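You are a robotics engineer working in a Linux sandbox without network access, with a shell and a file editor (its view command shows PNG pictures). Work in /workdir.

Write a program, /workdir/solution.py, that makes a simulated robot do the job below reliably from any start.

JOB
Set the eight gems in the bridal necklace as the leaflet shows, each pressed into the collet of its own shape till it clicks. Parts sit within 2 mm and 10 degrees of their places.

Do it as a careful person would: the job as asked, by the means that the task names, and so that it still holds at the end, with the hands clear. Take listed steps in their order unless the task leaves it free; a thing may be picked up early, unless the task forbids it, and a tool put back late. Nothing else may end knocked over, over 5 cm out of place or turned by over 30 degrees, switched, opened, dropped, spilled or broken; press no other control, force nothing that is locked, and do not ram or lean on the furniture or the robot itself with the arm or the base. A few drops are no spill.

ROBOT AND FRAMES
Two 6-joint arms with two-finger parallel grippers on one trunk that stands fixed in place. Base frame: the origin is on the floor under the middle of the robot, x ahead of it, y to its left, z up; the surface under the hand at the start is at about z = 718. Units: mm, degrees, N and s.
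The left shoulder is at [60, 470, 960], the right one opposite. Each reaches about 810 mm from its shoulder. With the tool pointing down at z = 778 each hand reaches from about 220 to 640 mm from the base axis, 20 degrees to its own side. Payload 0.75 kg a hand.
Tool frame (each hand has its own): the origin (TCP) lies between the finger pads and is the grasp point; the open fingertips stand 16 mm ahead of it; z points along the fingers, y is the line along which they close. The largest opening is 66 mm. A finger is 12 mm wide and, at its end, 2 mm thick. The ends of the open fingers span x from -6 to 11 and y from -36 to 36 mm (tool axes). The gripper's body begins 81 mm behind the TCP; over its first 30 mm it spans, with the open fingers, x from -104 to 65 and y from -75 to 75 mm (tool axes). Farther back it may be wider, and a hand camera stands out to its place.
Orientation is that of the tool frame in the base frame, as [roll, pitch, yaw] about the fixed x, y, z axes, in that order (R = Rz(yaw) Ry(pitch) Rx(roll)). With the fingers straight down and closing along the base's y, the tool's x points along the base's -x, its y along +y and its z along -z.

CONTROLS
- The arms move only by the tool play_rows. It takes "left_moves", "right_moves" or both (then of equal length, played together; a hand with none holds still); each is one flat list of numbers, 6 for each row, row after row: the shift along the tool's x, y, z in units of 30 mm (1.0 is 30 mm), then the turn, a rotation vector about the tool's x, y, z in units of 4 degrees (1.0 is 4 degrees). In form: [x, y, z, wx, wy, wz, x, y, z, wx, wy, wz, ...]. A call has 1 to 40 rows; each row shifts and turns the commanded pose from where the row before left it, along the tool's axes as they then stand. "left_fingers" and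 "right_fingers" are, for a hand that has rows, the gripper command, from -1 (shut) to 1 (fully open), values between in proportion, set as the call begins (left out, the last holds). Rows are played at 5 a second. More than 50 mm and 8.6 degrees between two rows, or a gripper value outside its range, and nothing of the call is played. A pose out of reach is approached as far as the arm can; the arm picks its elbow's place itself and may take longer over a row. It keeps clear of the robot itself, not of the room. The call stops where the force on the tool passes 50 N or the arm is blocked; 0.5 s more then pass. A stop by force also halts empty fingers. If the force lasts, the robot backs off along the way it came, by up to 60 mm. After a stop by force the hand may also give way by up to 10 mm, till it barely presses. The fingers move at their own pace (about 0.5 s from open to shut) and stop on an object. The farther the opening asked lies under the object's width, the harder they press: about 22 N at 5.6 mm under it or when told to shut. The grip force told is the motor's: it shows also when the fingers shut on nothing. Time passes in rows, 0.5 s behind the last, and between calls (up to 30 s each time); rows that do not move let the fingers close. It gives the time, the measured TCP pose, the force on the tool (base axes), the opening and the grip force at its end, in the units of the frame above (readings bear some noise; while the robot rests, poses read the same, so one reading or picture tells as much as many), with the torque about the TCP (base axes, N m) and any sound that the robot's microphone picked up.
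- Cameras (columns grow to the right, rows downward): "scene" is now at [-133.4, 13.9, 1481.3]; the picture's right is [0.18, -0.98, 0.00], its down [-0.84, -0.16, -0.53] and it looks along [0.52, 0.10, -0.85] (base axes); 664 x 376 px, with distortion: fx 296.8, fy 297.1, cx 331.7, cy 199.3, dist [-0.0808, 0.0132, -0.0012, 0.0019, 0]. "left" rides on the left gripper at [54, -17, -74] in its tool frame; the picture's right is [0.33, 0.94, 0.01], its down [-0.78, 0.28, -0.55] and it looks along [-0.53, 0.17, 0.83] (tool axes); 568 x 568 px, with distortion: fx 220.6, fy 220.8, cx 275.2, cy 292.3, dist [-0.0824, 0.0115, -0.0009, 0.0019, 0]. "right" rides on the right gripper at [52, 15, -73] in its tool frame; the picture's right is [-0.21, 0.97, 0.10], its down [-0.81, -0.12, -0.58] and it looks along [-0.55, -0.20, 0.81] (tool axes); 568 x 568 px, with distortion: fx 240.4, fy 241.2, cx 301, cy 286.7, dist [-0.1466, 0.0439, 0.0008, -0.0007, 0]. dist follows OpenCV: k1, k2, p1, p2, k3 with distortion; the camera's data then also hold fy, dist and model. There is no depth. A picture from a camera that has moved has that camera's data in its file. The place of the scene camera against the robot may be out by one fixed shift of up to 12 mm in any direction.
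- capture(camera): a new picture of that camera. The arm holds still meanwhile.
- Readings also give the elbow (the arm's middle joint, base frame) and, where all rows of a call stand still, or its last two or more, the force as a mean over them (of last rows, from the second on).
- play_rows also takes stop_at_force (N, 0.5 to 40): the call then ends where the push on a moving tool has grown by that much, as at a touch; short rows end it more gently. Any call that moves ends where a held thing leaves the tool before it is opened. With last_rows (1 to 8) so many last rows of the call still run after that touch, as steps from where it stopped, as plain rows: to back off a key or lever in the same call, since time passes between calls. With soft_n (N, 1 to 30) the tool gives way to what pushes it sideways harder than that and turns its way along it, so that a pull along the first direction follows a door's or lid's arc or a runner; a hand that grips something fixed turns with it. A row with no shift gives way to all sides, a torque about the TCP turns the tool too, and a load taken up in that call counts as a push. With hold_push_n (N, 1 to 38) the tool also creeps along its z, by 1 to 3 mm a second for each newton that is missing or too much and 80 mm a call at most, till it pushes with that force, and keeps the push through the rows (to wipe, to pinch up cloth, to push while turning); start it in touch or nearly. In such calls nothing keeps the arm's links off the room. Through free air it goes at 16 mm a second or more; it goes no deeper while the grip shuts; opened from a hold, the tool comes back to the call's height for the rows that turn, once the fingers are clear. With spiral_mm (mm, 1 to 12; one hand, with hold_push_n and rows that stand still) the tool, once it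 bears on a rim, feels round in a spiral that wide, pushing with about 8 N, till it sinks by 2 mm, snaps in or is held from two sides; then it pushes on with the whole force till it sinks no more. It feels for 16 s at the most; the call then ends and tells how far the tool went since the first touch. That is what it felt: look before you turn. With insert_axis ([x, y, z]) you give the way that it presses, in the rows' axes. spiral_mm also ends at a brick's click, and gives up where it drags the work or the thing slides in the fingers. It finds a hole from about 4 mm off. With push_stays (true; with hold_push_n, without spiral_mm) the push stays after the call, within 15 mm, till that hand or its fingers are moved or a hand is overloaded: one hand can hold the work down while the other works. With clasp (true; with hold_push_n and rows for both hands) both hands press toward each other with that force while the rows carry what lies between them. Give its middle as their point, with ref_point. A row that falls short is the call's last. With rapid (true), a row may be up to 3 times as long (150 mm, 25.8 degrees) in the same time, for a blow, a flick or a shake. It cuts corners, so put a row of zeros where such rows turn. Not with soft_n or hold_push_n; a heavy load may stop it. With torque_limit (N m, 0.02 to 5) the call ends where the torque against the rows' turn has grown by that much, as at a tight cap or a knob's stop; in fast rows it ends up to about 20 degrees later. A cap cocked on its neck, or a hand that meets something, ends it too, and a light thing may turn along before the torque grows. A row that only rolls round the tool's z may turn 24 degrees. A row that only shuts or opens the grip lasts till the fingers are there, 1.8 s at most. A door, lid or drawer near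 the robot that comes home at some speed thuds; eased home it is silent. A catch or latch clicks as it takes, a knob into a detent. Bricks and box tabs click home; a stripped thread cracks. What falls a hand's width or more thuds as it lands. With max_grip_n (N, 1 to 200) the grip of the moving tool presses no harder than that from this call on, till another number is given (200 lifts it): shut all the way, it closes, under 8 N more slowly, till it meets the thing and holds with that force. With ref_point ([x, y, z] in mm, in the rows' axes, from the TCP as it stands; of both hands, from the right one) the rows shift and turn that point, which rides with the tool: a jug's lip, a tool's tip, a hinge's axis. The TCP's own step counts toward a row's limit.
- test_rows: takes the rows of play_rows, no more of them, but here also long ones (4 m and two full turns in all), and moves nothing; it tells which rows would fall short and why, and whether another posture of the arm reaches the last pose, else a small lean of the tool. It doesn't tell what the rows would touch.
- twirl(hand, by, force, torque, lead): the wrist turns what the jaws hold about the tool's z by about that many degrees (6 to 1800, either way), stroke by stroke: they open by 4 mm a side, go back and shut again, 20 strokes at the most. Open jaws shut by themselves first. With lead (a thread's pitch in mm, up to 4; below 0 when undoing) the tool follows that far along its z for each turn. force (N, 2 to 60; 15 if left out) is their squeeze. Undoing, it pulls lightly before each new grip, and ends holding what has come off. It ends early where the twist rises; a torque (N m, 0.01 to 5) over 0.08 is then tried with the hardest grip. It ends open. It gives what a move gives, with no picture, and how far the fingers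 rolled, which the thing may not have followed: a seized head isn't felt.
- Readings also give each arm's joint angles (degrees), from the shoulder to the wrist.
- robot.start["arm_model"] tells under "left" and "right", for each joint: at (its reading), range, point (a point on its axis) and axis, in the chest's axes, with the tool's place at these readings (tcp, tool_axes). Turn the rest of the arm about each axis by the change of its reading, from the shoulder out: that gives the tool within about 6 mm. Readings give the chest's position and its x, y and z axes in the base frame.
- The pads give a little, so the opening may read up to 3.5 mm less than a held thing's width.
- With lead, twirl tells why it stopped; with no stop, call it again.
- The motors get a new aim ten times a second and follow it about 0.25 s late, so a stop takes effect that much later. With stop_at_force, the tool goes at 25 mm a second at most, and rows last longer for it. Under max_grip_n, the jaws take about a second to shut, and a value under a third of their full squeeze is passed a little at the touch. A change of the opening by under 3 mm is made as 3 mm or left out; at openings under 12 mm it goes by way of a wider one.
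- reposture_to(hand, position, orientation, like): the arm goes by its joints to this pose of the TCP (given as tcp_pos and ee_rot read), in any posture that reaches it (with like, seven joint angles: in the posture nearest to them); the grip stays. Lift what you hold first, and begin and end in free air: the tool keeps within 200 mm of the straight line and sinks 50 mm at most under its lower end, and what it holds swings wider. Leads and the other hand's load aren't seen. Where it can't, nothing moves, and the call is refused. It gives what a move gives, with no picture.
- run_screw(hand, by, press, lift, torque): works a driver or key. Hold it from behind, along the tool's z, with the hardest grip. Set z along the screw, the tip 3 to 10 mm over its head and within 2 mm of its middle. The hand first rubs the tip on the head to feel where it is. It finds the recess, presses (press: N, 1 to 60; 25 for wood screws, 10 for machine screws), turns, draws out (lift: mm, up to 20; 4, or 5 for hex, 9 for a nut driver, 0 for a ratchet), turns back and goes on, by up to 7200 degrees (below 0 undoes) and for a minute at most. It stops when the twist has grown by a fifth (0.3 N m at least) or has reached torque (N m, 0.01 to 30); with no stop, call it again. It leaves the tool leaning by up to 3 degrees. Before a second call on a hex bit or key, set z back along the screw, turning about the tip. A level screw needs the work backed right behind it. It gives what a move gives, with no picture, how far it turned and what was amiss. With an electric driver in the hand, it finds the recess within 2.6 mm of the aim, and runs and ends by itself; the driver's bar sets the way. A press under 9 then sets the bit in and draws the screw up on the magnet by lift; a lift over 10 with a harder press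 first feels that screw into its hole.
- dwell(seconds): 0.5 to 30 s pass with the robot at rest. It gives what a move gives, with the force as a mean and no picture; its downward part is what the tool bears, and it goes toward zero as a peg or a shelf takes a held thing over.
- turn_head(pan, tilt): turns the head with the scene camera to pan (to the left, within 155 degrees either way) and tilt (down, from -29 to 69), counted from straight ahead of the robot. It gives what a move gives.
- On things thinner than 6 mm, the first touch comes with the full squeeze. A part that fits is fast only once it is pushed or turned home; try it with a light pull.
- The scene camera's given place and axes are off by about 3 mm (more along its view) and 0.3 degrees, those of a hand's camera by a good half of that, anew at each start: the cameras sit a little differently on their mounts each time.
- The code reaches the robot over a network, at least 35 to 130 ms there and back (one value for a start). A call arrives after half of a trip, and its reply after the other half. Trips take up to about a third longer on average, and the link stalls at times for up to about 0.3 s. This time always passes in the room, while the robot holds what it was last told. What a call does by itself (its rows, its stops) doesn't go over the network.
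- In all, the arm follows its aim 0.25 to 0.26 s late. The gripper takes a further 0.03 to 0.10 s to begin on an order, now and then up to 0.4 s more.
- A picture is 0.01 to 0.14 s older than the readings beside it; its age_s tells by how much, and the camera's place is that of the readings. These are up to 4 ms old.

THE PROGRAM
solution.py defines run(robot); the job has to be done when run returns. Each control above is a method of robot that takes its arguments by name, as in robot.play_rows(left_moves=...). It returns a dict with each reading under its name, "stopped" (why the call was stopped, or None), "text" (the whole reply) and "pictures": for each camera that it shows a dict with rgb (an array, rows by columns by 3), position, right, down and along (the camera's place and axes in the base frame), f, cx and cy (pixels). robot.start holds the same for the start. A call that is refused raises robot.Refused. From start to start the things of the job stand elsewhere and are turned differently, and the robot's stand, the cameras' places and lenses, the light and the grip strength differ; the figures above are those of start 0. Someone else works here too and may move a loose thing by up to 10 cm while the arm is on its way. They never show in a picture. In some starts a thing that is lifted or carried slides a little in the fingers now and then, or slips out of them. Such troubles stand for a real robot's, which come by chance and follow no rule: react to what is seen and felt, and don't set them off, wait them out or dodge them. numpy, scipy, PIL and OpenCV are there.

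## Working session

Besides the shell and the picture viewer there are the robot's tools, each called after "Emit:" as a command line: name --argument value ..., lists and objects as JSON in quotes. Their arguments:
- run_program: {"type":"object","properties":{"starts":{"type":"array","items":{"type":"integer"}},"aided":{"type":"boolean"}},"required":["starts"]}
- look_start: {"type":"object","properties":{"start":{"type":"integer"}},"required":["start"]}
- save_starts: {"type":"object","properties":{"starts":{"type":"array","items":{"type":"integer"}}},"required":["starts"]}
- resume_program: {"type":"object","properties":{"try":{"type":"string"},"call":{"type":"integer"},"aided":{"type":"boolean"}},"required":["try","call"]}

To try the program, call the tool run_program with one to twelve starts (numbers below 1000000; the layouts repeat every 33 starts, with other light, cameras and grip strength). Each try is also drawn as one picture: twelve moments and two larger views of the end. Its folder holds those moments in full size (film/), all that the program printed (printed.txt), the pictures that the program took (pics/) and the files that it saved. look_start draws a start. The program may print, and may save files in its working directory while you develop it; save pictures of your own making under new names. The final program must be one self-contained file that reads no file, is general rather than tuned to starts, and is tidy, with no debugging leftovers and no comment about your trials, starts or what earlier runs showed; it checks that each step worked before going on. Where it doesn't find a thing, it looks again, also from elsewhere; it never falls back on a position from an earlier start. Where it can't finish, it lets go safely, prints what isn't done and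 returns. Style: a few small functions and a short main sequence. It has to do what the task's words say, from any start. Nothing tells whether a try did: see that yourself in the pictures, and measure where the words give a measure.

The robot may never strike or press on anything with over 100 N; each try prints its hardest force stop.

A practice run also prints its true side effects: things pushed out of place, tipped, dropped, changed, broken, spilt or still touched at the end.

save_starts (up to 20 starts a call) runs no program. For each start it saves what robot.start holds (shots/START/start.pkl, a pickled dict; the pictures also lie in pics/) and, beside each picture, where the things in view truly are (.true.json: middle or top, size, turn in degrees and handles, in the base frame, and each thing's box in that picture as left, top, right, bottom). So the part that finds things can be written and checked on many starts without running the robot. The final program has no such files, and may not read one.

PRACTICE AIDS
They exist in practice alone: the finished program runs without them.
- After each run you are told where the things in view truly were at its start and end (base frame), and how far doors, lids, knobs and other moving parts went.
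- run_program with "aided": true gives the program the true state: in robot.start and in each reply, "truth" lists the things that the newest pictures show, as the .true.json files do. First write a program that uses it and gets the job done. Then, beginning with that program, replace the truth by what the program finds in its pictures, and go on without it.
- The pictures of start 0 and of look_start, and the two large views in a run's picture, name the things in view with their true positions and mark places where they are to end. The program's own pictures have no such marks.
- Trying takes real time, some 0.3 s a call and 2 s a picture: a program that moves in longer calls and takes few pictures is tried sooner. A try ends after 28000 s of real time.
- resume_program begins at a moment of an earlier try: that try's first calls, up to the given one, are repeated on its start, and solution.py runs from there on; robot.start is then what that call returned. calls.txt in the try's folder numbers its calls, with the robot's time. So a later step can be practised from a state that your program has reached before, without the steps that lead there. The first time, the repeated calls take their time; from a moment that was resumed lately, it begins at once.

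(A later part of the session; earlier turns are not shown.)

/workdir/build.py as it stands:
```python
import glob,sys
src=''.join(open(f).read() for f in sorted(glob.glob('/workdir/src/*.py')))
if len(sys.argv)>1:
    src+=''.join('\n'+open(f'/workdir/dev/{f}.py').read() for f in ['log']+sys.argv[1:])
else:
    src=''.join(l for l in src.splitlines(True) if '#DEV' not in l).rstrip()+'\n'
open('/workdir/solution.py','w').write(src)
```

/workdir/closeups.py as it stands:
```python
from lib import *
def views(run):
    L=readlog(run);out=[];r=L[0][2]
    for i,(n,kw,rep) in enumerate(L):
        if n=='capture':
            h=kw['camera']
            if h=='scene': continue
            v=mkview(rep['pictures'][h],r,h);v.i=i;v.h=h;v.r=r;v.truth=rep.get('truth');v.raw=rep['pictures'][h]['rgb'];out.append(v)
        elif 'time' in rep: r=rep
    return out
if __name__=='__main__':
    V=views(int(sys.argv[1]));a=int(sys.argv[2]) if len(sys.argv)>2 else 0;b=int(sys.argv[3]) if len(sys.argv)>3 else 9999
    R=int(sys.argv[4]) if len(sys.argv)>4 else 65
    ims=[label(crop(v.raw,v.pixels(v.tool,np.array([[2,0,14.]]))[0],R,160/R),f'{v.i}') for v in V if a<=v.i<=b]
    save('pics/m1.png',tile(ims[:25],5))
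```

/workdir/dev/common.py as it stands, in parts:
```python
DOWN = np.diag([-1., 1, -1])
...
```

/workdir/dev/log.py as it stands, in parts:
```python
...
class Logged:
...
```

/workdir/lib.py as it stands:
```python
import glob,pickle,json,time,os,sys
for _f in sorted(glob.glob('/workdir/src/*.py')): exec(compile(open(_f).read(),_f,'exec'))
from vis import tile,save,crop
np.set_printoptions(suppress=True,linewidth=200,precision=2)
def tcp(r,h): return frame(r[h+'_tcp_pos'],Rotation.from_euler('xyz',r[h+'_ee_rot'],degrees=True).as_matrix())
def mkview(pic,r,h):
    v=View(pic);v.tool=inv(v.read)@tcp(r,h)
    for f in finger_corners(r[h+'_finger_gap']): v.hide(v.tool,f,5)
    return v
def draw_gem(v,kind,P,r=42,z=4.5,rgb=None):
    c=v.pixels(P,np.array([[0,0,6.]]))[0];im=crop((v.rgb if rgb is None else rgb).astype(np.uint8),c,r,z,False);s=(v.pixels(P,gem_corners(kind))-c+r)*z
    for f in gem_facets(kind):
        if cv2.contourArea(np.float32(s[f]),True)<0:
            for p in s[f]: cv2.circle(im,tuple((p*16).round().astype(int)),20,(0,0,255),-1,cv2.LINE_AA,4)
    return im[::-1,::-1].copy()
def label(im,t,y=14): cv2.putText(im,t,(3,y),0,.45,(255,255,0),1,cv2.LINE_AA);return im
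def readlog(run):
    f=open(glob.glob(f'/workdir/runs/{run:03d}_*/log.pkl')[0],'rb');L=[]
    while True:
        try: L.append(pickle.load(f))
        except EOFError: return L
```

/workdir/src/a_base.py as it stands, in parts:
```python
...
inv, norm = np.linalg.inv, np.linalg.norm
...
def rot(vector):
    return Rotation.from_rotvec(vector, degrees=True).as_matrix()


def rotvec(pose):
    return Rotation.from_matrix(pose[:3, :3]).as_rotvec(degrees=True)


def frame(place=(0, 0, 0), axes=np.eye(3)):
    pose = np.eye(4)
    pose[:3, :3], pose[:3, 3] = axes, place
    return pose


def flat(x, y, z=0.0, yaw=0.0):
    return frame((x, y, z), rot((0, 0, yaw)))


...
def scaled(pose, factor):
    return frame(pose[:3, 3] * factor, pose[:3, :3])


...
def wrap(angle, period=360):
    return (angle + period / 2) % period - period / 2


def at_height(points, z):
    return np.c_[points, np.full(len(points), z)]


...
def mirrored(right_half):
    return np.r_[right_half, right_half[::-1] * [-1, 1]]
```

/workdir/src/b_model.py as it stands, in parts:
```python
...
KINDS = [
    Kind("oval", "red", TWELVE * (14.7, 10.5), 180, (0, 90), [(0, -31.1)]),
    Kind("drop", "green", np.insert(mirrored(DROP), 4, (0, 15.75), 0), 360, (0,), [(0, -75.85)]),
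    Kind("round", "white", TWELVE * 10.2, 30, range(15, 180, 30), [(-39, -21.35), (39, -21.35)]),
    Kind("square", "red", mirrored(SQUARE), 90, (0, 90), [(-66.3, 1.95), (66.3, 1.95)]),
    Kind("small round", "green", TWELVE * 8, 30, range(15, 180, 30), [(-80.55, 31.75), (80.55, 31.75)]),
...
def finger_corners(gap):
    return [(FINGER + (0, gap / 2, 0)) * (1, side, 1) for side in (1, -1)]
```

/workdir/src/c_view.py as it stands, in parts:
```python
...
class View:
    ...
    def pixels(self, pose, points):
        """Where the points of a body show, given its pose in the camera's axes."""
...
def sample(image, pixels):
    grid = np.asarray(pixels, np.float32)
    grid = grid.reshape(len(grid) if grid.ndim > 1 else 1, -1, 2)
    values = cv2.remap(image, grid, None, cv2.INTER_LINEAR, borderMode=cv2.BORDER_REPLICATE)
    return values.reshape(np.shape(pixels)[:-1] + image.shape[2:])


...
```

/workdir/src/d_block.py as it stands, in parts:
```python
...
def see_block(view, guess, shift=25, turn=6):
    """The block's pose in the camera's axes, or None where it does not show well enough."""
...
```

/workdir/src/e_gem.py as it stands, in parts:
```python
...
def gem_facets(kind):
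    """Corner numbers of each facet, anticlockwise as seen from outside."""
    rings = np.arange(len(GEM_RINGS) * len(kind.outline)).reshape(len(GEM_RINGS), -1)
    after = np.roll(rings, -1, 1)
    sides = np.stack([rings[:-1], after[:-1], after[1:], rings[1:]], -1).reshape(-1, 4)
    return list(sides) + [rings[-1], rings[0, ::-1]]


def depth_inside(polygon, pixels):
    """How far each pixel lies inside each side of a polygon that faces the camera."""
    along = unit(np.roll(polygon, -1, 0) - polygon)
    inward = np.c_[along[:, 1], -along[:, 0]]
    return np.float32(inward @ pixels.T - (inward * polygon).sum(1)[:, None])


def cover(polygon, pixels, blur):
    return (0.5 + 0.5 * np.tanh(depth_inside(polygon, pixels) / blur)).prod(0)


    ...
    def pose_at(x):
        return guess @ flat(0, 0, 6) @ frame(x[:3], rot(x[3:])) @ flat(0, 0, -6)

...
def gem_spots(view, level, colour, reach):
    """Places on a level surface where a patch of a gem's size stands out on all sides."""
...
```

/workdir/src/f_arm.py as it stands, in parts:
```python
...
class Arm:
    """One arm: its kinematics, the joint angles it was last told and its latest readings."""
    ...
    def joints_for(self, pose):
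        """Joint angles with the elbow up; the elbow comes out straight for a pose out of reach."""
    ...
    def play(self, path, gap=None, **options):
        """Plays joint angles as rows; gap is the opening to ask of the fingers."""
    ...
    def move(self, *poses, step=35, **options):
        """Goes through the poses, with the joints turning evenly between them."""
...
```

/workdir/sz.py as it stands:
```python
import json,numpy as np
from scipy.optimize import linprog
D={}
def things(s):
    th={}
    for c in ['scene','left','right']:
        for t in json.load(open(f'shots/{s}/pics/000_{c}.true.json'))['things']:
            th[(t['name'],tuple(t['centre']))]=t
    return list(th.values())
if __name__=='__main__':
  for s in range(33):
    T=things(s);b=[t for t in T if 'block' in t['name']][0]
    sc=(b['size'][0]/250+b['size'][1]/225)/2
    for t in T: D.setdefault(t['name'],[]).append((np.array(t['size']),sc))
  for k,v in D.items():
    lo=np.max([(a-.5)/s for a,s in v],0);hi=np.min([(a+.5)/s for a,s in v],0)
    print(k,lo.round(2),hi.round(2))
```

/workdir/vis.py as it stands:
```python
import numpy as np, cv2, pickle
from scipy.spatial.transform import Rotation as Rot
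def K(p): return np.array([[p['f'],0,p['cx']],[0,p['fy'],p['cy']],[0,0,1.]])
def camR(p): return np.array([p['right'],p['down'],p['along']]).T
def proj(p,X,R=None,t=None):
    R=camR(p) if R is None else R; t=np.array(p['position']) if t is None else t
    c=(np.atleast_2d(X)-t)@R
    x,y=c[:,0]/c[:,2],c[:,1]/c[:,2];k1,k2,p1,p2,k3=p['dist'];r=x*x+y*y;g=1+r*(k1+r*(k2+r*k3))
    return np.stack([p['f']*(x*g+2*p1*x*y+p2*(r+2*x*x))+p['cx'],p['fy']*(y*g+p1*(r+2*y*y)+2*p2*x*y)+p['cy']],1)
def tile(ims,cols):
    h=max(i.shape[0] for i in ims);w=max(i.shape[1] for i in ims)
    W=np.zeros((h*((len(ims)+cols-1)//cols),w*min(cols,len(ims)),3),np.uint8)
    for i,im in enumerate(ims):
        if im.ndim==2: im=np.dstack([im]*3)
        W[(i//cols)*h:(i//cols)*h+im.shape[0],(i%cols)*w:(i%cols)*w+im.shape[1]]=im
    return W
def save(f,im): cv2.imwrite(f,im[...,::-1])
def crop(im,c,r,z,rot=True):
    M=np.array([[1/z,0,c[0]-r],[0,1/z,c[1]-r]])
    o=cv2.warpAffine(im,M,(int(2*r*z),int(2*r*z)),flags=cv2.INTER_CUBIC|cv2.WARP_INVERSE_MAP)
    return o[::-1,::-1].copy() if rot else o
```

```bash
cd /workdir && export OMP_NUM_THREADS=1 && cat > t11.py <<'E'
from closeups import *
V=views(11);s=.948;B=flat(394,-62,726,-87);ims=[];out=[]
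for v in V:
    if 29<=v.i<=57 or 132<=v.i<=159:
        Q=see_block(v,scaled(inv(v.read)@B,1/s))
        if Q is None: print(v.i,'none');continue
        W=v.read@scaled(Q,s);print(v.i,round(v.agreeing,2),W[:3,3],rotvec(inv(B)@W),inv(Q)[:3,3]-[70,-72,26]);out.append((v,Q))
        ims.append(label(crop(v.raw,v.pixels(Q,np.array([[70,-72,32.]]))[0],75,2.1),str(v.i)))
pickle.dump([(v.i,Q) for v,Q in out],open('velvet.pkl','wb'))
save('pics/m1.png',tile(ims,6))
E
python3 t11.py
```

```text
30 0.83 [396.95 -67.19 726.88] [-0.23  0.36 -2.85] [ 24.97 -49.58  92.34]
33 0.93 [394.33 -64.52 726.34] [-0.2   0.48 -2.62] [ -8.57  -8.94 118.06]
35 0.94 [395.74 -65.81 726.59] [-0.11  0.48 -2.71] [ 12.8  -26.99 118.16]
37 0.88 [396.2  -66.14 726.4 ] [-0.42  0.65 -2.76] [ 24.02 -37.73 105.36]
39 0.79 [396.89 -67.54 725.75] [-0.72  0.85 -2.62] [ 31.8  -46.35  84.05]
41 0.7 [393.83 -65.4  725.16] [-1.42  1.43 -1.97] [ 37.36 -51.57  67.07]
43 none
45 0.95 [396.39 -66.05 726.82] [-0.14  0.38 -2.71] [ 30.64 -44.24 147.66]
47 0.96 [396.48 -66.54 727.46] [-0.23  0.3  -2.85] [ 27.58 -48.05 150.11]
51 0.97 [396.6  -66.66 726.75] [-0.17  0.37 -2.76] [ 25.18 -49.2  112.77]
55 0.92 [396.5  -67.44 726.7 ] [-0.18  0.31 -2.78] [ 26.83 -50.5   98.08]
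57 0.96 [397.06 -67.27 726.61] [-0.11  0.22 -2.84] [ 27.95 -50.42  95.75]
133 0.74 [397.09 -67.04 726.81] [-0.14  0.32 -2.85] [ 25.09 -50.39  91.49]
136 0.96 [394.49 -64.56 725.88] [-0.18  0.5  -2.62] [ -8.04  -8.63 120.61]
138 0.92 [395.89 -65.25 726.57] [-0.1   0.49 -2.69] [ 13.51 -27.15 120.55]
140 0.85 [395.98 -66.11 726.17] [-0.43  0.67 -2.77] [ 25.5  -37.41 105.95]
142 0.78 [397.22 -68.17 725.91] [-0.83  0.82 -2.89] [ 33.86 -46.85  83.72]
144 0.67 [393.63 -65.04 724.3 ] [-1.42  1.4  -1.87] [ 39.92 -50.25  67.18]
146 none
148 0.9 [396.61 -66.44 725.62] [-0.27  0.29 -2.7 ] [ 35.15 -44.09 148.19]
150 0.98 [396.71 -66.03 727.02] [-0.15  0.29 -2.69] [ 31.81 -48.05 150.53]
153 0.89 [396.83 -66.6  726.77] [-0.12  0.3  -2.77] [ 27.32 -44.87 112.05]
155 0.9 [397.2  -66.98 726.85] [-0.13  0.31 -2.84] [ 28.61 -46.29  96.35]
159 0.89 [396.79 -66.86 726.28] [-0.14  0.17 -2.85] [ 28.31 -47.85  95.32]
```

View /workdir/pics/m1.png

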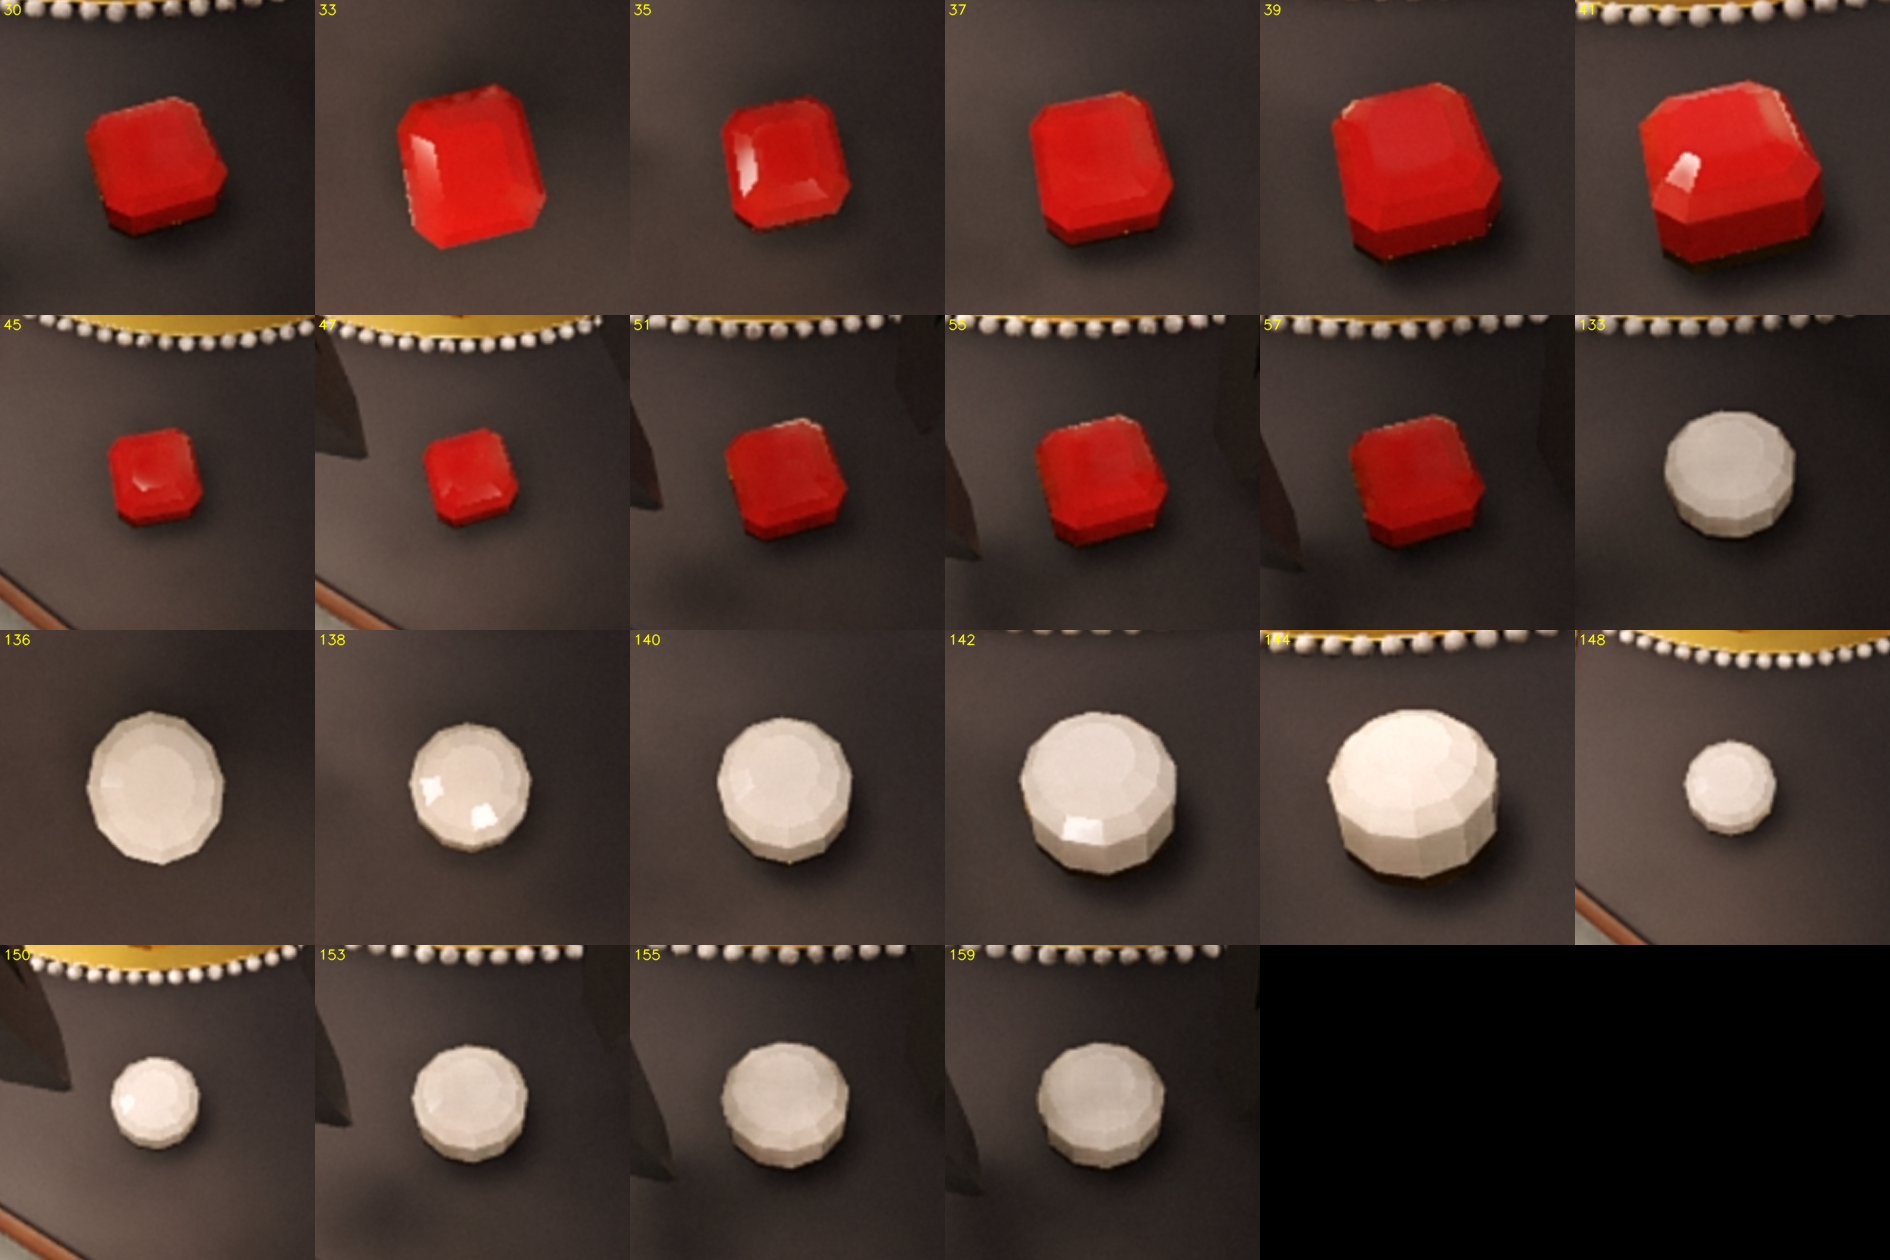

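```bash
cd /workdir && export OMP_NUM_THREADS=1 && cat > t12.py <<'E'
from closeups import *
import lib
V={v.i:v for v in views(11)};Q=dict(pickle.load(open('velvet.pkl','rb')))
def synth(v,P,corners,facets,px=None,blur=1.2):
    seen=v.pixels(P,corners);rim=cv2.convexHull(np.float32(seen),clockwise=True,returnPoints=False).ravel()
    fs=[f for f in facets if cv2.contourArea(np.float32(seen[f]),True)<-0.3]
    if px is None:
        low,high=seen.min(0).astype(int)-8,seen.max(0).astype(int)+9
        px=np.mgrid[low[0]:high[0],low[1]:high[1]].reshape(2,-1).T;return px[-depth_inside(seen[rim],px).min(0)<3]
    away=-depth_inside(seen[rim],px).min(0);c=sample(v.rgb,px);c=c-c.mean(0)
    b=np.degrees(np.arctan2(*(px-px.mean(0)).T));sec=np.maximum(0,1-abs(wrap(b-np.arange(0,360,18)[:,None]))/18)
    body=cover(seen[rim],px,blur);parts=np.array([cover(seen[f],px,blur) for f in fs])+1e-9
    A=np.r_[parts*(body/parts.sum(0)),sec*(1-body)].T.astype(float)
    return (A@np.linalg.solve(A.T@A+.05*np.eye(A.shape[1]),A.T@c)-c).ravel()
for k,ids in((2,[133,136,138,140,142,144,150,155]),(3,[30,33,35,37,39,41,47,55])):
    kind=KINDS[k];F=gem_facets(kind)
    def model(x):
        o=kind.outline if k==2 else mirrored(np.array([(x[13],-9.5),(9.5,-x[13]),(9.5,x[13]),(x[13],9.5)]))
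        return np.concatenate([at_height(o*sh,z) for z,sh in[(0,x[4]),(x[3],x[4]),(x[5],x[6]),(x[7],x[8]),(x[9],x[10])]])
    # start from blob centres
    c=np.mean([min(gem_spots(V[i],Q[i]@flat(70,-72,26),kind.colour,15)[0],key=norm) for i in ids[1:4]],0)
    best=None
    for yaw in ((0,10,20) if k==2 else (45,55,35)):
        x=np.r_[70+c[0],-72+c[1],yaw,1.7,1,8.3,1,10.8,.8,12.4,.5,0,0,6.5,np.zeros(2*len(ids))]
        def pose(x,j): return frame((x[14+2*j],x[15+2*j],0))@Q[ids[j]]@flat(x[0],x[1],26,x[2])
        PX=[synth(V[i],pose(x,j),model(x),F) for j,i in enumerate(ids)]
        f=lambda x:np.concatenate([synth(V[i],pose(x,j),model(x),F,PX[j]) for j,i in enumerate(ids)]+[x[14:]*600])
        e=norm(f(x))
        if best is None or e<best[0]: best=e,x
    x=best[1]
    for it in range(2):
        PX=[synth(V[i],pose(x,j),model(x),F) for j,i in enumerate(ids)]
        r=least_squares(lambda d:f(x+d-1),np.ones(len(x)),diff_step=1e-2,max_nfev=8,loss='soft_l1',f_scale=8);x=x+r.x-1;print(k,x[:14].round(3).tolist(),abs(x[14:]).max(),np.std(r.fun))
E
time python3 t12.py
```

```text
2 [71.623, -70.938, 5.452, 3.017, 1.005, 8.891, 1.014, 11.102, 0.825, 12.52, 0.516, 9.983, -16.131, -15.706] 2.3624039291555663 13.059209469746868
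2 [69.504, -71.857, 5.547, 2.093, 1.015, 7.96, 1.023, 10.254, 0.832, 11.9, 0.52, 12.96, -18.912, -19.68] 0.4342038612983301 4.697758569006691
3 [69.697, -72.338, 44.314, 1.928, 1.049, 7.346, 1.029, 9.687, 0.84, 11.109, 0.526, -20.414, 19.052, 6.346] 0.9116662587738925 6.478720206167179
3 [69.746, -72.281, 44.335, 1.839, 1.05, 7.262, 1.031, 9.592, 0.841, 11.008, 0.526, -20.414, 19.052, 6.355] 0.922027338857423 6.53601917083871
real	0m28.316s
user	0m26.411s
sys	0m1.095s
```

```bash
cd /workdir && export OMP_NUM_THREADS=1 && cat > t13.py <<'E'
from lib import *
from sz import things
out={}
for s in list(range(36))+[66,67,68]:
    st=pickle.load(open(f'shots/{s}/start.pkl','rb'));b=[t for t in things(s) if 'block' in t['name']][0];sc=(b['size'][0]/250+b['size'][1]/225)/2
    B=flat(*b['centre'][:2],b['foot_top_z'][0],b['yaw']);line=f'{s:2d}'
    for h in('left','right'):
        v=mkview(st['pictures'][h],st,h);Q=see_block(v,scaled(inv(v.read)@B,1/sc),45,9)
        if Q is None: line+='   none';continue
        out[s,h]=Q
        true=B@inv(scaled(Q,sc))@v.tool;rd=tcp(st,h);az=np.degrees(np.arctan2(rd[1,3]-(470 if h=='left' else -470),rd[0,3]-60))
        line+=f'   {h[0]} rot(rad,tan,z) {str((rot((0,0,-az))@rotvec(true@inv(rd))).round(1)):18s} pos {str((rot((0,0,-az))@(true-rd)[:3,3]).round(0)):18s}'
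    print(line)
pickle.dump(out,open('startblock.pkl','wb'))
E
python3 t13.py
```

```text
 0   l rot(rad,tan,z) [-0.3 -0.3  0.3]   pos [-2. -2.  0.]        r rot(rad,tan,z) [ 0.6 -2.  -1.9]   pos [ 1.  1. -1.]     
 1   l rot(rad,tan,z) [ 2.   0.7 -2.7]   pos [0. 7. 0.]           r rot(rad,tan,z) [ 2.3 -2.1  3.8]   pos [ 3.  3. -2.]     
 2   l rot(rad,tan,z) [ 1.9 -2.9  0.5]   pos [ 2. -8. -1.]        r rot(rad,tan,z) [ 4.7 -1.  -2.3]   pos [-5.  5.  6.]     
 3   l rot(rad,tan,z) [ 1.8 -0.4 -0. ]   pos [-2. -1. -0.]        r rot(rad,tan,z) [-2.8 -0.4 -0.3]   pos [ 2. -1. -3.]     
 4   l rot(rad,tan,z) [-2.6  1.4  3.6]   pos [-0.  3. -0.]        r rot(rad,tan,z) [ 0.1 -0.3 -0.1]   pos [-1. -2. -2.]     
 5   l rot(rad,tan,z) [-2.  -0.2 -1.2]   pos [-5. -0.  5.]        r rot(rad,tan,z) [-0.9 -0.   2. ]   pos [ 1. -1. -3.]     
 6   l rot(rad,tan,z) [-3.3  1.3  1.8]   pos [-4.  2.  3.]        r rot(rad,tan,z) [-2.4 -2.   0.5]   pos [ 5.  3. -6.]     
 7   l rot(rad,tan,z) [-4.7 -0.8 -2.1]   pos [-6.  1.  4.]        r rot(rad,tan,z) [-3.1 -1.2  2.3]   pos [ 1.  3. -2.]     
 8   l rot(rad,tan,z) [4.6 3.7 0.8]      pos [ 0. 10. -3.]        r rot(rad,tan,z) [-0.7  0.5 -0.6]   pos [ 1. -6. -7.]     
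 9   l rot(rad,tan,z) [-0.5 -0.3  1.6]   pos [-7. -5.  2.]        r rot(rad,tan,z) [-1.2  1.2  5.5]   pos [ 3. -6. -1.]     
10   l rot(rad,tan,z) [ 3.4 -0.3 -0.8]   pos [ 0. -1.  0.]        r rot(rad,tan,z) [-2.8 -1.3  5.2]   pos [ 2. -0. -2.]     
11   l rot(rad,tan,z) [-3.9 -0.7  2.4]   pos [-7. -1.  1.]        r rot(rad,tan,z) [-4.6 -0.3  7.9]   pos [ 7.  2. -0.]     
12   l rot(rad,tan,z) [ 1.2 -2.2 -1.5]   pos [ 4. -4.  1.]        r rot(rad,tan,z) [ 1.4 -2.8 -5.6]   pos [ 3.  8. -3.]     
13   l rot(rad,tan,z) [-2.9 -0.4  3.4]   pos [-3.  3.  6.]        r rot(rad,tan,z) [-2.4 -0.   3.5]   pos [ 3.  2. -1.]     
14   l rot(rad,tan,z) [0.7 0.6 2. ]      pos [-3. -0.  1.]        r rot(rad,tan,z) [ 5.1 -0.3 -4. ]   pos [ 2.  2. -4.]     
15   l rot(rad,tan,z) [3.5 1.3 2. ]      pos [1. 3. 3.]           r rot(rad,tan,z) [-0.2 -1.  -3.1]   pos [-4.  1. -6.]     
16   l rot(rad,tan,z) [ 2.2 -1.6  0.6]   pos [-4. -5.  1.]        r rot(rad,tan,z) [-0.3  0.6  4.1]   pos [ 0. -1.  1.]     
17   l rot(rad,tan,z) [0.8 0.8 1.5]      pos [-4.  1. -1.]        r rot(rad,tan,z) [ 3.  -1.7  0. ]   pos [ 2.  3. -5.]     
18   l rot(rad,tan,z) [-3.2 -1.6  1.5]   pos [-2. -6.  2.]        r rot(rad,tan,z) [-2.8  2.3 -1.6]   pos [ 0. -7. -4.]     
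19   l rot(rad,tan,z) [ 1.6 -1.3  1.7]   pos [-0. -3.  1.]        r rot(rad,tan,z) [-2.6 -0.   0.8]   pos [-3. -5. -6.]     
20   l rot(rad,tan,z) [ 0.2  2.  -4.4]   pos [-7.  7.  1.]        r rot(rad,tan,z) [-1.1 -1.8  1. ]   pos [ 3.  4. -1.]     
21   l rot(rad,tan,z) [-2.2 -2.3 -1.8]   pos [-2. -3.  4.]        r rot(rad,tan,z) [-0.5 -2.3 -1.2]   pos [ 3.  6. -3.]     
22   l rot(rad,tan,z) [-1.6 -0.2 -0. ]   pos [-2.  1. -1.]        r rot(rad,tan,z) [-2.2  1.3 -2.5]   pos [ 0. -4. -4.]     
23   l rot(rad,tan,z) [-1.  -4.7 -2.4]   pos [ 0. -9.  4.]        r rot(rad,tan,z) [-0.3 -0.6  2.3]   pos [ 1. -3.  0.]     
24   l rot(rad,tan,z) [-0.6 -2.9 -1.4]   pos [ 1. -6. -0.]        r rot(rad,tan,z) [-0.7 -3.9 -1.2]   pos [ 1.  6. -1.]     
25   l rot(rad,tan,z) [ 1.6  0.8 -3.3]   pos [-3.  2. -1.]        r rot(rad,tan,z) [-0.2  0.4 -1.4]   pos [-1. -2. -4.]     
26   l rot(rad,tan,z) [-0.5  0.7 -1.1]   pos [-1.  1.  1.]        r rot(rad,tan,z) [-0.4  1.7 -1.2]   pos [1. 0. 2.]        
27   l rot(rad,tan,z) [-2.5 -0.9  2.4]   pos [-3.  1.  2.]        r rot(rad,tan,z) [-2.2 -2.4  0.1]   pos [ 4. -0. -2.]     
28   l rot(rad,tan,z) [ 1.5 -1.3  1.7]   pos [ 0. -1. -1.]        r rot(rad,tan,z) [-0.1 -3.4 -2.5]   pos [4. 9. 0.]        
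29   l rot(rad,tan,z) [ 0.8 -1.4  0.5]   pos [-2.  4. -1.]        r rot(rad,tan,z) [-0.1 -0.5 -0. ]   pos [1. 5. 3.]        
30   l rot(rad,tan,z) [0.7 1.2 1.9]      pos [-4.  4. -2.]        r rot(rad,tan,z) [ 4.3 -0.5 -2.5]   pos [ 0.  0. -3.]     
31   l rot(rad,tan,z) [-6.3  4.4 -7.5]   pos [31. 56. -9.]        r rot(rad,tan,z) [ 7.1 -0.2 -1.7]   pos [-5.  4.  5.]     
32   l rot(rad,tan,z) [-3.2 -1.5 -0. ]   pos [-2. -4.  9.]        r rot(rad,tan,z) [-0.4 -0.1  1.2]   pos [ 0.  2. -3.]     
33   l rot(rad,tan,z) [-0.6 -0.4  0.1]   pos [-3.  1.  1.]        r rot(rad,tan,z) [ 0.5 -2.3 -1.9]   pos [-1.  5. -2.]     
34   l rot(rad,tan,z) [ 2.   1.  -2.4]   pos [ 2.  2. -1.]        r rot(rad,tan,z) [ 2.1 -2.4  4.4]   pos [ 1.  4. -3.]     
35   l rot(rad,tan,z) [ 1.8 -2.9  0.3]   pos [ 3. -4. -3.]        r rot(rad,tan,z) [ 4.5 -1.4 -1.2]   pos [-8.  7.  0.]     
66   l rot(rad,tan,z) [-0.5 -0.3 -0.2]   pos [-1.  1. -0.]        r rot(rad,tan,z) [ 0.7 -1.9 -2. ]   pos [ 1.  2. -2.]     
67   l rot(rad,tan,z) [ 2.2  0.7 -2.9]   pos [-2.  4.  1.]        r rot(rad,tan,z) [ 2.5 -2.5  4.5]   pos [ 2.  1. -8.]     
68   l rot(rad,tan,z) [ 2.1 -2.9  0.6]   pos [  3. -10.   4.]     r rot(rad,tan,z) [ 4.9 -1.3 -1.7]   pos [-2.  8. -0.]     
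```

```bash
cd /workdir && cat > dev/exp3.py <<'E'
def run(robot):
    robot = Logged(robot)
    for h, sg in (('left', 1), ('right', -1)):
        A = Arm(robot, h)
        for r in (330, 560):
            A.move(frame((60 + r * .8, sg * (470 - r * .6), 850), DOWN)); q = A.told.copy(); E = []
            v = np.array([1, 2, -1.5, 1, -1, 1.])
            for d in (1, -1, 1, -1):
                A.play([q - d * v * a for a in (1, 2, 2, 1.5, 1, .5, 0)]); E.append((A.joints_for(A.pose()) - A.joints_for(A.pose_at(q))))
            E = np.array(E); print(h[0], r, 'half', (E[1::2].mean(0) - E[::2].mean(0)) / 2 * np.sign(v), 'sag', E.mean(0))
        A.move(frame((330, sg * 330, 1000), DOWN))
E
python3 build.py common exp3
```

```text
(no output)
```

Emit:
run_program --starts '[1,2,3,4,34,7,11,31]' --aided true

```text
start 1: the program ran to its end; ended at 45 s after 22 calls; force stops 0; side effects: none; picture: runs/012_start1/film.png
truly, at the start (base frame, mm): oval gem middle [418.0, -203.0, 725.0], turned -85.0 degrees; drop gem middle [440.0, 291.0, 725.0], turned 79.0 degrees; round gem middle [324.0, 117.0, 725.0], turned 157.0 degrees; round gem middle [519.0, -171.0, 725.0], turned 0.0 degrees; square gem middle [421.0, -64.0, 725.0], turned -89.0 degrees; square gem middle [452.0, 442.0, 725.0], turned -142.0 degrees; small round gem middle [468.0, 351.0, 725.0], turned -26.0 degrees; necklace setting block middle [481.0, 130.0, 735.0], turned -79.0 degrees; leaflet middle [738.0, 76.0, 856.0], turned -80.0 degrees
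truly, at the end (base frame, mm): oval gem middle [418.0, -203.0, 725.0], turned -85.0 degrees; drop gem middle [440.0, 291.0, 725.0], turned 79.0 degrees; round gem middle [324.0, 117.0, 725.0], turned 157.0 degrees; round gem middle [519.0, -171.0, 725.0], turned 0.0 degrees; square gem middle [421.0, -64.0, 725.0], turned -89.0 degrees; square gem middle [452.0, 442.0, 725.0], turned -142.0 degrees; small round gem middle [468.0, 351.0, 725.0], turned -26.0 degrees; necklace setting block middle [481.0, 130.0, 735.0], turned -79.0 degrees; scrap tray middle [412.0, 630.0, 734.0], turned -64.0 degrees
l 330 half [0.1  0.65 0.42 0.15 0.28 0.27] sag [ 0.07  0.13 -0.01  0.11 -0.22  0.12]
l 560 half [0.02 0.88 0.28 0.28 0.2  0.31] sag [ 0.02  0.93 -0.74  0.12  0.51  0.1 ]
r 330 half [ 0.13  0.61  0.42  0.27  0.09 -0.  ] sag [ 0.02  0.12 -0.02  0.01 -0.17  0.06]
r 560 half [0.09 0.78 0.18 0.27 0.3  0.08] sag [ 0.16  0.86 -0.54 -0.23  0.42  0.21]

start 2: the program ran to its end; ended at 47 s after 22 calls; force stops 0; side effects: none; picture: runs/012_start2/film.png
truly, at the start (base frame, mm): oval gem middle [426.0, -324.0, 725.0], turned 20.0 degrees; drop gem middle [306.0, 126.0, 725.0], turned -65.0 degrees; round gem middle [550.0, -156.0, 725.0], turned -164.0 degrees; round gem middle [419.0, -380.0, 725.0], turned -84.0 degrees; square gem middle [500.0, 12.0, 725.0], turned 45.0 degrees; square gem middle [451.0, 72.0, 725.0], turned -131.0 degrees; small round gem middle [267.0, 76.0, 725.0], turned 88.0 degrees; small round gem middle [395.0, 166.0, 725.0], turned 175.0 degrees; necklace setting block middle [364.0, -81.0, 733.0], turned -87.0 degrees; leaflet middle [741.0, -117.0, 855.0], turned -86.0 degrees; scrap tray middle [453.0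, 359.0, 733.0], turned -91.0 degrees
truly, at the end (base frame, mm): oval gem middle [426.0, -324.0, 725.0], turned 20.0 degrees; drop gem middle [306.0, 126.0, 725.0], turned -65.0 degrees; round gem middle [550.0, -156.0, 725.0], turned -164.0 degrees; round gem middle [419.0, -380.0, 725.0], turned -84.0 degrees; square gem middle [500.0, 12.0, 725.0], turned 45.0 degrees; square gem middle [451.0, 72.0, 725.0], turned -131.0 degrees; small round gem middle [267.0, 76.0, 725.0], turned 88.0 degrees; small round gem middle [395.0, 166.0, 725.0], turned 175.0 degrees; scrap tray middle [453.0, 359.0, 733.0], turned -91.0 degrees; necklace setting block middle [364.0, -81.0, 733.0], turned -87.0 degrees; knurled dome nut middle [281.0, 695.0, 782.0], turned -59.0 degrees; minute hand middle [298.0, 704.0, 772.0], turned -59.0 degrees; hour hand middle [291.0, 700.0, 764.0], turned -59.0 degrees; knurled ring nut middle [281.0, 695.0, 755.0], turned -59.0 degrees; stained dial middle [281.0, 695.0, 755.0], turned -59.0 degrees
l 330 half [-0.01  0.62  0.45  0.35  0.36 -0.09] sag [-0.08 -0.21  0.24  0.47 -0.36 -0.34]
l 560 half [0.09 1.1  0.79 0.17 0.18 0.23] sag [ 0.14  0.68 -0.39  0.44  0.2   0.08]
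r 330 half [0.12 0.67 0.49 0.13 0.25 0.23] sag [ 0.16  0.1  -0.09 -0.5   0.02  0.49]
r 560 half [0.01 0.96 0.35 0.21 0.39 0.19] sag [-0.01  0.9  -0.57 -0.31  0.47  0.08]

start 3: the program ran to its end; ended at 47 s after 22 calls; force stops 0; side effects: none; picture: runs/012_start3/film.png
truly, at the start (base frame, mm): oval gem middle [630.0, 131.0, 716.0], turned 100.0 degrees; drop gem middle [554.0, 91.0, 716.0], turned -20.0 degrees; round gem middle [363.0, -261.0, 716.0], turned 74.0 degrees; round gem middle [524.0, -239.0, 716.0], turned -57.0 degrees; square gem middle [438.0, -356.0, 716.0], turned 62.0 degrees; square gem middle [415.0, 254.0, 716.0], turned 89.0 degrees; small round gem middle [312.0, -285.0, 716.0], turned 161.0 degrees; small round gem middle [462.0, 159.0, 716.0], turned 2.0 degrees; necklace setting block middle [443.0, -86.0, 725.0], turned -67.0 degrees
truly, at the end (base frame, mm): oval gem middle [630.0, 131.0, 716.0], turned 100.0 degrees; drop gem middle [554.0, 91.0, 716.0], turned -20.0 degrees; round gem middle [363.0, -261.0, 716.0], turned 74.0 degrees; square gem middle [438.0, -356.0, 716.0], turned 62.0 degrees; square gem middle [415.0, 254.0, 716.0], turned 89.0 degrees; small round gem middle [312.0, -285.0, 716.0], turned 161.0 degrees; small round gem middle [462.0, 159.0, 716.0], turned 2.0 degrees; scrap tray middle [573.0, 383.0, 726.0], turned -52.0 degrees; necklace setting block middle [443.0, -86.0, 725.0], turned -67.0 degrees
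l 330 half [0.21 0.65 0.35 0.25 0.25 0.14] sag [-0.09 -0.31  0.33  0.7  -0.28 -0.5 ]
l 560 half [0.03 1.04 0.49 0.24 0.28 0.1 ] sag [-0.05  0.27  0.41  0.57 -0.22 -0.1 ]
r 330 half [0.11 0.67 0.37 0.22 0.49 0.12] sag [ 0.07  0.2  -0.17 -0.32  0.15  0.33]
r 560 half [0.08 1.09 0.53 0.21 0.2  0.24] sag [ 0.1   1.02 -0.84 -0.32  0.81  0.15]

start 4: the program ran to its end; ended at 46 s after 22 calls; force stops 0; side effects: none; picture: runs/012_start4/film.png
truly, at the start (base frame, mm): oval gem middle [294.0, 245.0, 729.0], turned 151.0 degrees; drop gem middle [443.0, 213.0, 729.0], turned -98.0 degrees; round gem middle [562.0, 256.0, 729.0], turned 32.0 degrees; round gem middle [631.0, 46.0, 729.0], turned 107.0 degrees; square gem middle [498.0, -225.0, 729.0], turned -47.0 degrees; square gem middle [575.0, 179.0, 729.0], turned 31.0 degrees; small round gem middle [530.0, -141.0, 729.0], turned 88.0 degrees; necklace setting block middle [451.0, 64.0, 739.0], turned -81.0 degrees; scrap tray middle [449.0, 525.0, 737.0], turned -121.0 degrees
truly, at the end (base frame, mm): oval gem middle [294.0, 245.0, 729.0], turned 151.0 degrees; drop gem middle [443.0, 213.0, 729.0], turned -98.0 degrees; round gem middle [562.0, 256.0, 729.0], turned 32.0 degrees; round gem middle [631.0, 46.0, 729.0], turned 107.0 degrees; square gem middle [498.0, -225.0, 729.0], turned -47.0 degrees; square gem middle [575.0, 179.0, 729.0], turned 31.0 degrees; small round gem middle [601.0, 109.0, 729.0], turned 160.0 degrees; scrap tray middle [449.0, 525.0, 737.0], turned -121.0 degrees; necklace setting block middle [451.0, 64.0, 739.0], turned -81.0 degrees
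l 330 half [0.09 0.63 0.47 0.29 0.2  0.12] sag [ 0.02  0.11 -0.08 -0.3   0.07  0.19]
l 560 half [0.15 0.96 0.43 0.22 0.25 0.23] sag [-0.    1.09 -0.85 -0.22  0.55 -0.04]
r 330 half [0.1  0.63 0.35 0.33 0.25 0.05] sag [-0.04 -0.02 -0.02  0.58  0.   -0.45]
r 560 half [ 0.07  0.77 -0.07  0.31  0.48  0.1 ] sag [ 0.01  0.68 -0.46  0.42  0.37 -0.08]

start 34: the program ran to its end; ended at 46 s after 22 calls; force stops 0; side effects: none; picture: runs/012_start34/film.png
truly, at the start (base frame, mm): oval gem middle [418.0, -203.0, 725.0], turned -85.0 degrees; drop gem middle [440.0, 291.0, 725.0], turned 79.0 degrees; round gem middle [324.0, 117.0, 725.0], turned 157.0 degrees; round gem middle [519.0, -171.0, 725.0], turned 0.0 degrees; square gem middle [421.0, -64.0, 725.0], turned -89.0 degrees; square gem middle [452.0, 442.0, 725.0], turned -142.0 degrees; small round gem middle [609.0, -64.0, 725.0], turned -47.0 degrees; small round gem middle [468.0, 351.0, 725.0], turned -26.0 degrees; necklace setting block middle [481.0, 130.0, 735.0], turned -79.0 degrees
truly, at the end (base frame, mm): oval gem middle [418.0, -203.0, 725.0], turned -85.0 degrees; drop gem middle [440.0, 291.0, 725.0], turned 79.0 degrees; round gem middle [324.0, 117.0, 725.0], turned 157.0 degrees; round gem middle [519.0, -171.0, 725.0], turned 0.0 degrees; square gem middle [421.0, -64.0, 725.0], turned -89.0 degrees; square gem middle [452.0, 442.0, 725.0], turned -142.0 degrees; small round gem middle [468.0, 351.0, 725.0], turned -26.0 degrees; necklace setting block middle [481.0, 130.0, 735.0], turned -79.0 degrees; scrap tray middle [412.0, 630.0, 734.0], turned -64.0 degrees
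l 330 half [0.14 0.62 0.47 0.16 0.12 0.29] sag [-0.08  0.11 -0.05  0.35 -0.01 -0.26]
l 560 half [-0.02  0.78  0.1   0.24  0.42  0.03] sag [ 0.02  0.9  -0.47  0.29  0.24  0.11]
r 330 half [ 0.13  0.73  0.47  0.32  0.19 -0.03] sag [ 0.1   0.17 -0.08  0.03  0.02  0.13]
r 560 half [0.22 0.86 0.34 0.14 0.21 0.26] sag [ 0.1   0.85 -0.53 -0.09  0.35  0.19]

start 7: the program ran to its end; ended at 47 s after 22 calls; force stops 0; side effects: none; picture: runs/012_start7/film.png
truly, at the start (base frame, mm): oval gem middle [370.0, 212.0, 734.0], turned -157.0 degrees; drop gem middle [634.0, -398.0, 734.0], turned -122.0 degrees; round gem middle [390.0, -317.0, 734.0], turned -72.0 degrees; round gem middle [566.0, -275.0, 734.0], turned 124.0 degrees; square gem middle [512.0, 162.0, 734.0], turned 102.0 degrees; square gem middle [438.0, 224.0, 734.0], turned -150.0 degrees; small round gem middle [400.0, -387.0, 734.0], turned 92.0 degrees; small round gem middle [482.0, 219.0, 734.0], turned -73.0 degrees; necklace setting block middle [492.0, -53.0, 743.0], turned -82.0 degrees; scrap tray middle [486.0, 379.0, 742.0], turned -113.0 degrees
truly, at the end (base frame, mm): oval gem middle [370.0, 212.0, 734.0], turned -157.0 degrees; drop gem middle [634.0, -398.0, 734.0], turned -122.0 degrees; round gem middle [390.0, -317.0, 734.0], turned -72.0 degrees; round gem middle [566.0, -275.0, 734.0], turned 124.0 degrees; square gem middle [512.0, 162.0, 734.0], turned 102.0 degrees; square gem middle [438.0, 224.0, 734.0], turned -150.0 degrees; small round gem middle [400.0, -387.0, 734.0], turned 92.0 degrees; small round gem middle [482.0, 219.0, 734.0], turned -73.0 degrees; scrap tray middle [486.0, 379.0, 742.0], turned -113.0 degrees; knurled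 dome nut middle [437.0, 630.0, 792.0], turned -140.0 degrees; minute hand middle [450.0, 616.0, 781.0], turned -140.0 degrees; hour hand middle [445.0, 622.0, 773.0], turned -140.0 degrees; knurled ring nut middle [437.0, 630.0, 764.0], turned -140.0 degrees; stained dial middle [437.0, 630.0, 764.0], turned -140.0 degrees; necklace setting block middle [492.0, -53.0, 743.0], turned -82.0 degrees; onyx clock case middle [433.0, 635.0, 759.0], turned -140.0 degrees
l 330 half [0.1  0.43 0.15 0.11 0.34 0.26] sag [-0.03  0.05 -0.06  0.44 -0.04 -0.3 ]
l 560 half [0.08 0.93 0.32 0.15 0.25 0.25] sag [ 0.04  0.73 -0.39  0.29  0.29  0.08]
r 330 half [0.11 0.58 0.41 0.21 0.17 0.15] sag [ 0.04  0.11  0.05  0.13 -0.24 -0.03]
r 560 half [0.1  0.94 0.33 0.17 0.36 0.29] sag [ 0.06  0.9  -0.75  0.04  0.45  0.02]

start 11: the program ran to its end; ended at 46 s after 22 calls; force stops 0; side effects: none; picture: runs/012_start11/film.png
truly, at the start (base frame, mm): oval gem middle [523.0, 35.0, 727.0], turned -6.0 degrees; drop gem middle [440.0, -368.0, 727.0], turned -1.0 degrees; round gem middle [391.0, 174.0, 727.0], turned 48.0 degrees; round gem middle [276.0, -376.0, 727.0], turned 150.0 degrees; square gem middle [271.0, 55.0, 727.0], turned 87.0 degrees; square gem middle [389.0, -310.0, 727.0], turned 53.0 degrees; small round gem middle [455.0, 43.0, 727.0], turned -36.0 degrees; small round gem middle [481.0, -360.0, 727.0], turned 167.0 degrees; necklace setting block middle [398.0, -153.0, 736.0], turned -98.0 degrees; leaflet middle [738.0, -230.0, 844.0], turned -87.0 degrees
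truly, at the end (base frame, mm): oval gem middle [523.0, 35.0, 727.0], turned -6.0 degrees; drop gem middle [440.0, -368.0, 727.0], turned -1.0 degrees; round gem middle [391.0, 174.0, 727.0], turned 48.0 degrees; round gem middle [276.0, -376.0, 727.0], turned 150.0 degrees; square gem middle [271.0, 55.0, 727.0], turned 87.0 degrees; square gem middle [389.0, -310.0, 727.0], turned 53.0 degrees; small round gem middle [455.0, 43.0, 727.0], turned -36.0 degrees; small round gem middle [481.0, -360.0, 727.0], turned 167.0 degrees; necklace setting block middle [398.0, -153.0, 736.0], turned -98.0 degrees; scrap tray middle [591.0, 327.0, 735.0], turned -122.0 degrees; knurled ring nut middle [488.0, 628.0, 754.0], turned -58.0 degrees; stained dial middle [488.0, 628.0, 755.0], turned -58.0 degrees; onyx clock case middle [484.0, 625.0, 750.0], turned -58.0 degrees
l 330 half [0.19 0.53 0.4  0.04 0.22 0.41] sag [ 0.04  0.07  0.16  0.37 -0.32 -0.1 ]
l 560 half [0.07 0.74 0.1  0.23 0.46 0.17] sag [-0.02  0.79 -0.41  0.24  0.22 -0.08]
r 330 half [0.23 0.63 0.33 0.06 0.24 0.34] sag [ 0.03 -0.    0.08  0.42 -0.16 -0.2 ]
r 560 half [0.08 0.79 0.08 0.12 0.28 0.32] sag [ 0.01  0.83 -0.58  0.36  0.33 -0.04]

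start 31: the program ran to its end; ended at 46 s after 22 calls; force stops 0; side effects: none; picture: runs/012_start31/film.png
truly, at the start (base frame, mm): oval gem middle [482.0, 223.0, 730.0], turned 38.0 degrees; drop gem middle [234.0, -264.0, 730.0], turned -149.0 degrees; round gem middle [523.0, 126.0, 730.0], turned -53.0 degrees; round gem middle [285.0, -339.0, 730.0], turned -13.0 degrees; square gem middle [625.0, 203.0, 730.0], turned 174.0 degrees; square gem middle [411.0, 130.0, 730.0], turned -172.0 degrees; small round gem middle [562.0, -213.0, 730.0], turned 50.0 degrees; small round gem middle [392.0, -235.0, 730.0], turned 105.0 degrees; scrap tray middle [624.0, 409.0, 737.0], turned -158.0 degrees; necklace setting block middle [433.0, -66.0, 740.0], turned -100.0 degrees; knurled dome nut middle [592.0, 651.0, 784.0], turned -57.0 degrees
truly, at the end (base frame, mm): oval gem middle [482.0, 223.0, 730.0], turned 38.0 degrees; drop gem middle [234.0, -264.0, 730.0], turned -149.0 degrees; round gem middle [523.0, 126.0, 730.0], turned -53.0 degrees; round gem middle [285.0, -339.0, 730.0], turned -13.0 degrees; square gem middle [625.0, 203.0, 730.0], turned 174.0 degrees; square gem middle [411.0, 130.0, 730.0], turned -172.0 degrees; small round gem middle [562.0, -213.0, 730.0], turned 50.0 degrees; small round gem middle [392.0, -235.0, 730.0], turned 105.0 degrees; necklace setting block middle [433.0, -66.0, 740.0], turned -100.0 degrees; scrap tray middle [624.0, 409.0, 737.0], turned -158.0 degrees
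l 330 half [ 0.03  0.69  0.51  0.33  0.3  -0.01] sag [ 0.03  0.17 -0.12 -0.23  0.02  0.26]
l 560 half [0.09 0.93 0.32 0.13 0.27 0.08] sag [ 0.03  0.74 -0.21 -0.28  0.12 -0.04]
r 330 half [0.22 0.63 0.41 0.23 0.29 0.39] sag [ 0.09  0.36 -0.18  0.57 -0.06 -0.31]
r 560 half [0.13 0.98 0.45 0.22 0.16 0.21] sag [ 0.06  1.02 -0.73  0.51  0.62 -0.07]
```

```bash
cd /workdir; ls -ld --time-style=full-iso runs/*/log.pkl | tail -8 | cut -c30-
```

```text
7930 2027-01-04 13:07:23.022405800 +0000 runs/012_start1/log.pkl
9564 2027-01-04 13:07:57.179408250 +0000 runs/012_start11/log.pkl
6079 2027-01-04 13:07:23.137439012 +0000 runs/012_start2/log.pkl
0171 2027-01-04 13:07:51.689237514 +0000 runs/012_start3/log.pkl
0814 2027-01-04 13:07:23.108241512 +0000 runs/012_start31/log.pkl
9247 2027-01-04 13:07:15.261274689 +0000 runs/012_start34/log.pkl
7252 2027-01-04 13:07:58.186203971 +0000 runs/012_start4/log.pkl
2494 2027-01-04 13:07:57.475858503 +0000 runs/012_start7/log.pkl
```

```bash
cd /workdir && export OMP_NUM_THREADS=1 && cat > t14.py <<'E'
from closeups import *
ims=[]
VV=[views(11)[1],views(10)[1]]
L=pickle.load(open('runs/005_start0/log.pkl','rb'));h,r,p=L[16];v=mkview(p,r,h);v.r=r;v.h=h;v.raw=p['rgb'];VV.append(v)
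for v in VV:
    g=v.r[v.h+'_finger_gap']
    for F in finger_corners(g):
        c=v.pixels(v.tool,F[:4].mean(0)[None]+[0,0,-12])[0];R=70;z=3.5
        im=crop((255*(v.raw/255)**.55).astype(np.uint8),c,R,z,False);s=(v.pixels(v.tool,np.r_[F[:4],F[:4]*.6+F[4:8]*.4])-c+R)*z
        for p in s: cv2.circle(im,tuple((p*16).round().astype(int)),30,(255,0,0),-1,cv2.LINE_AA,4)
        ims.append(im[::-1,::-1])
save('pics/m1.png',tile([ims[i] for i in(0,2,4,1,3,5)],3))
E
python3 t14.py
```

```text
(no output)
```

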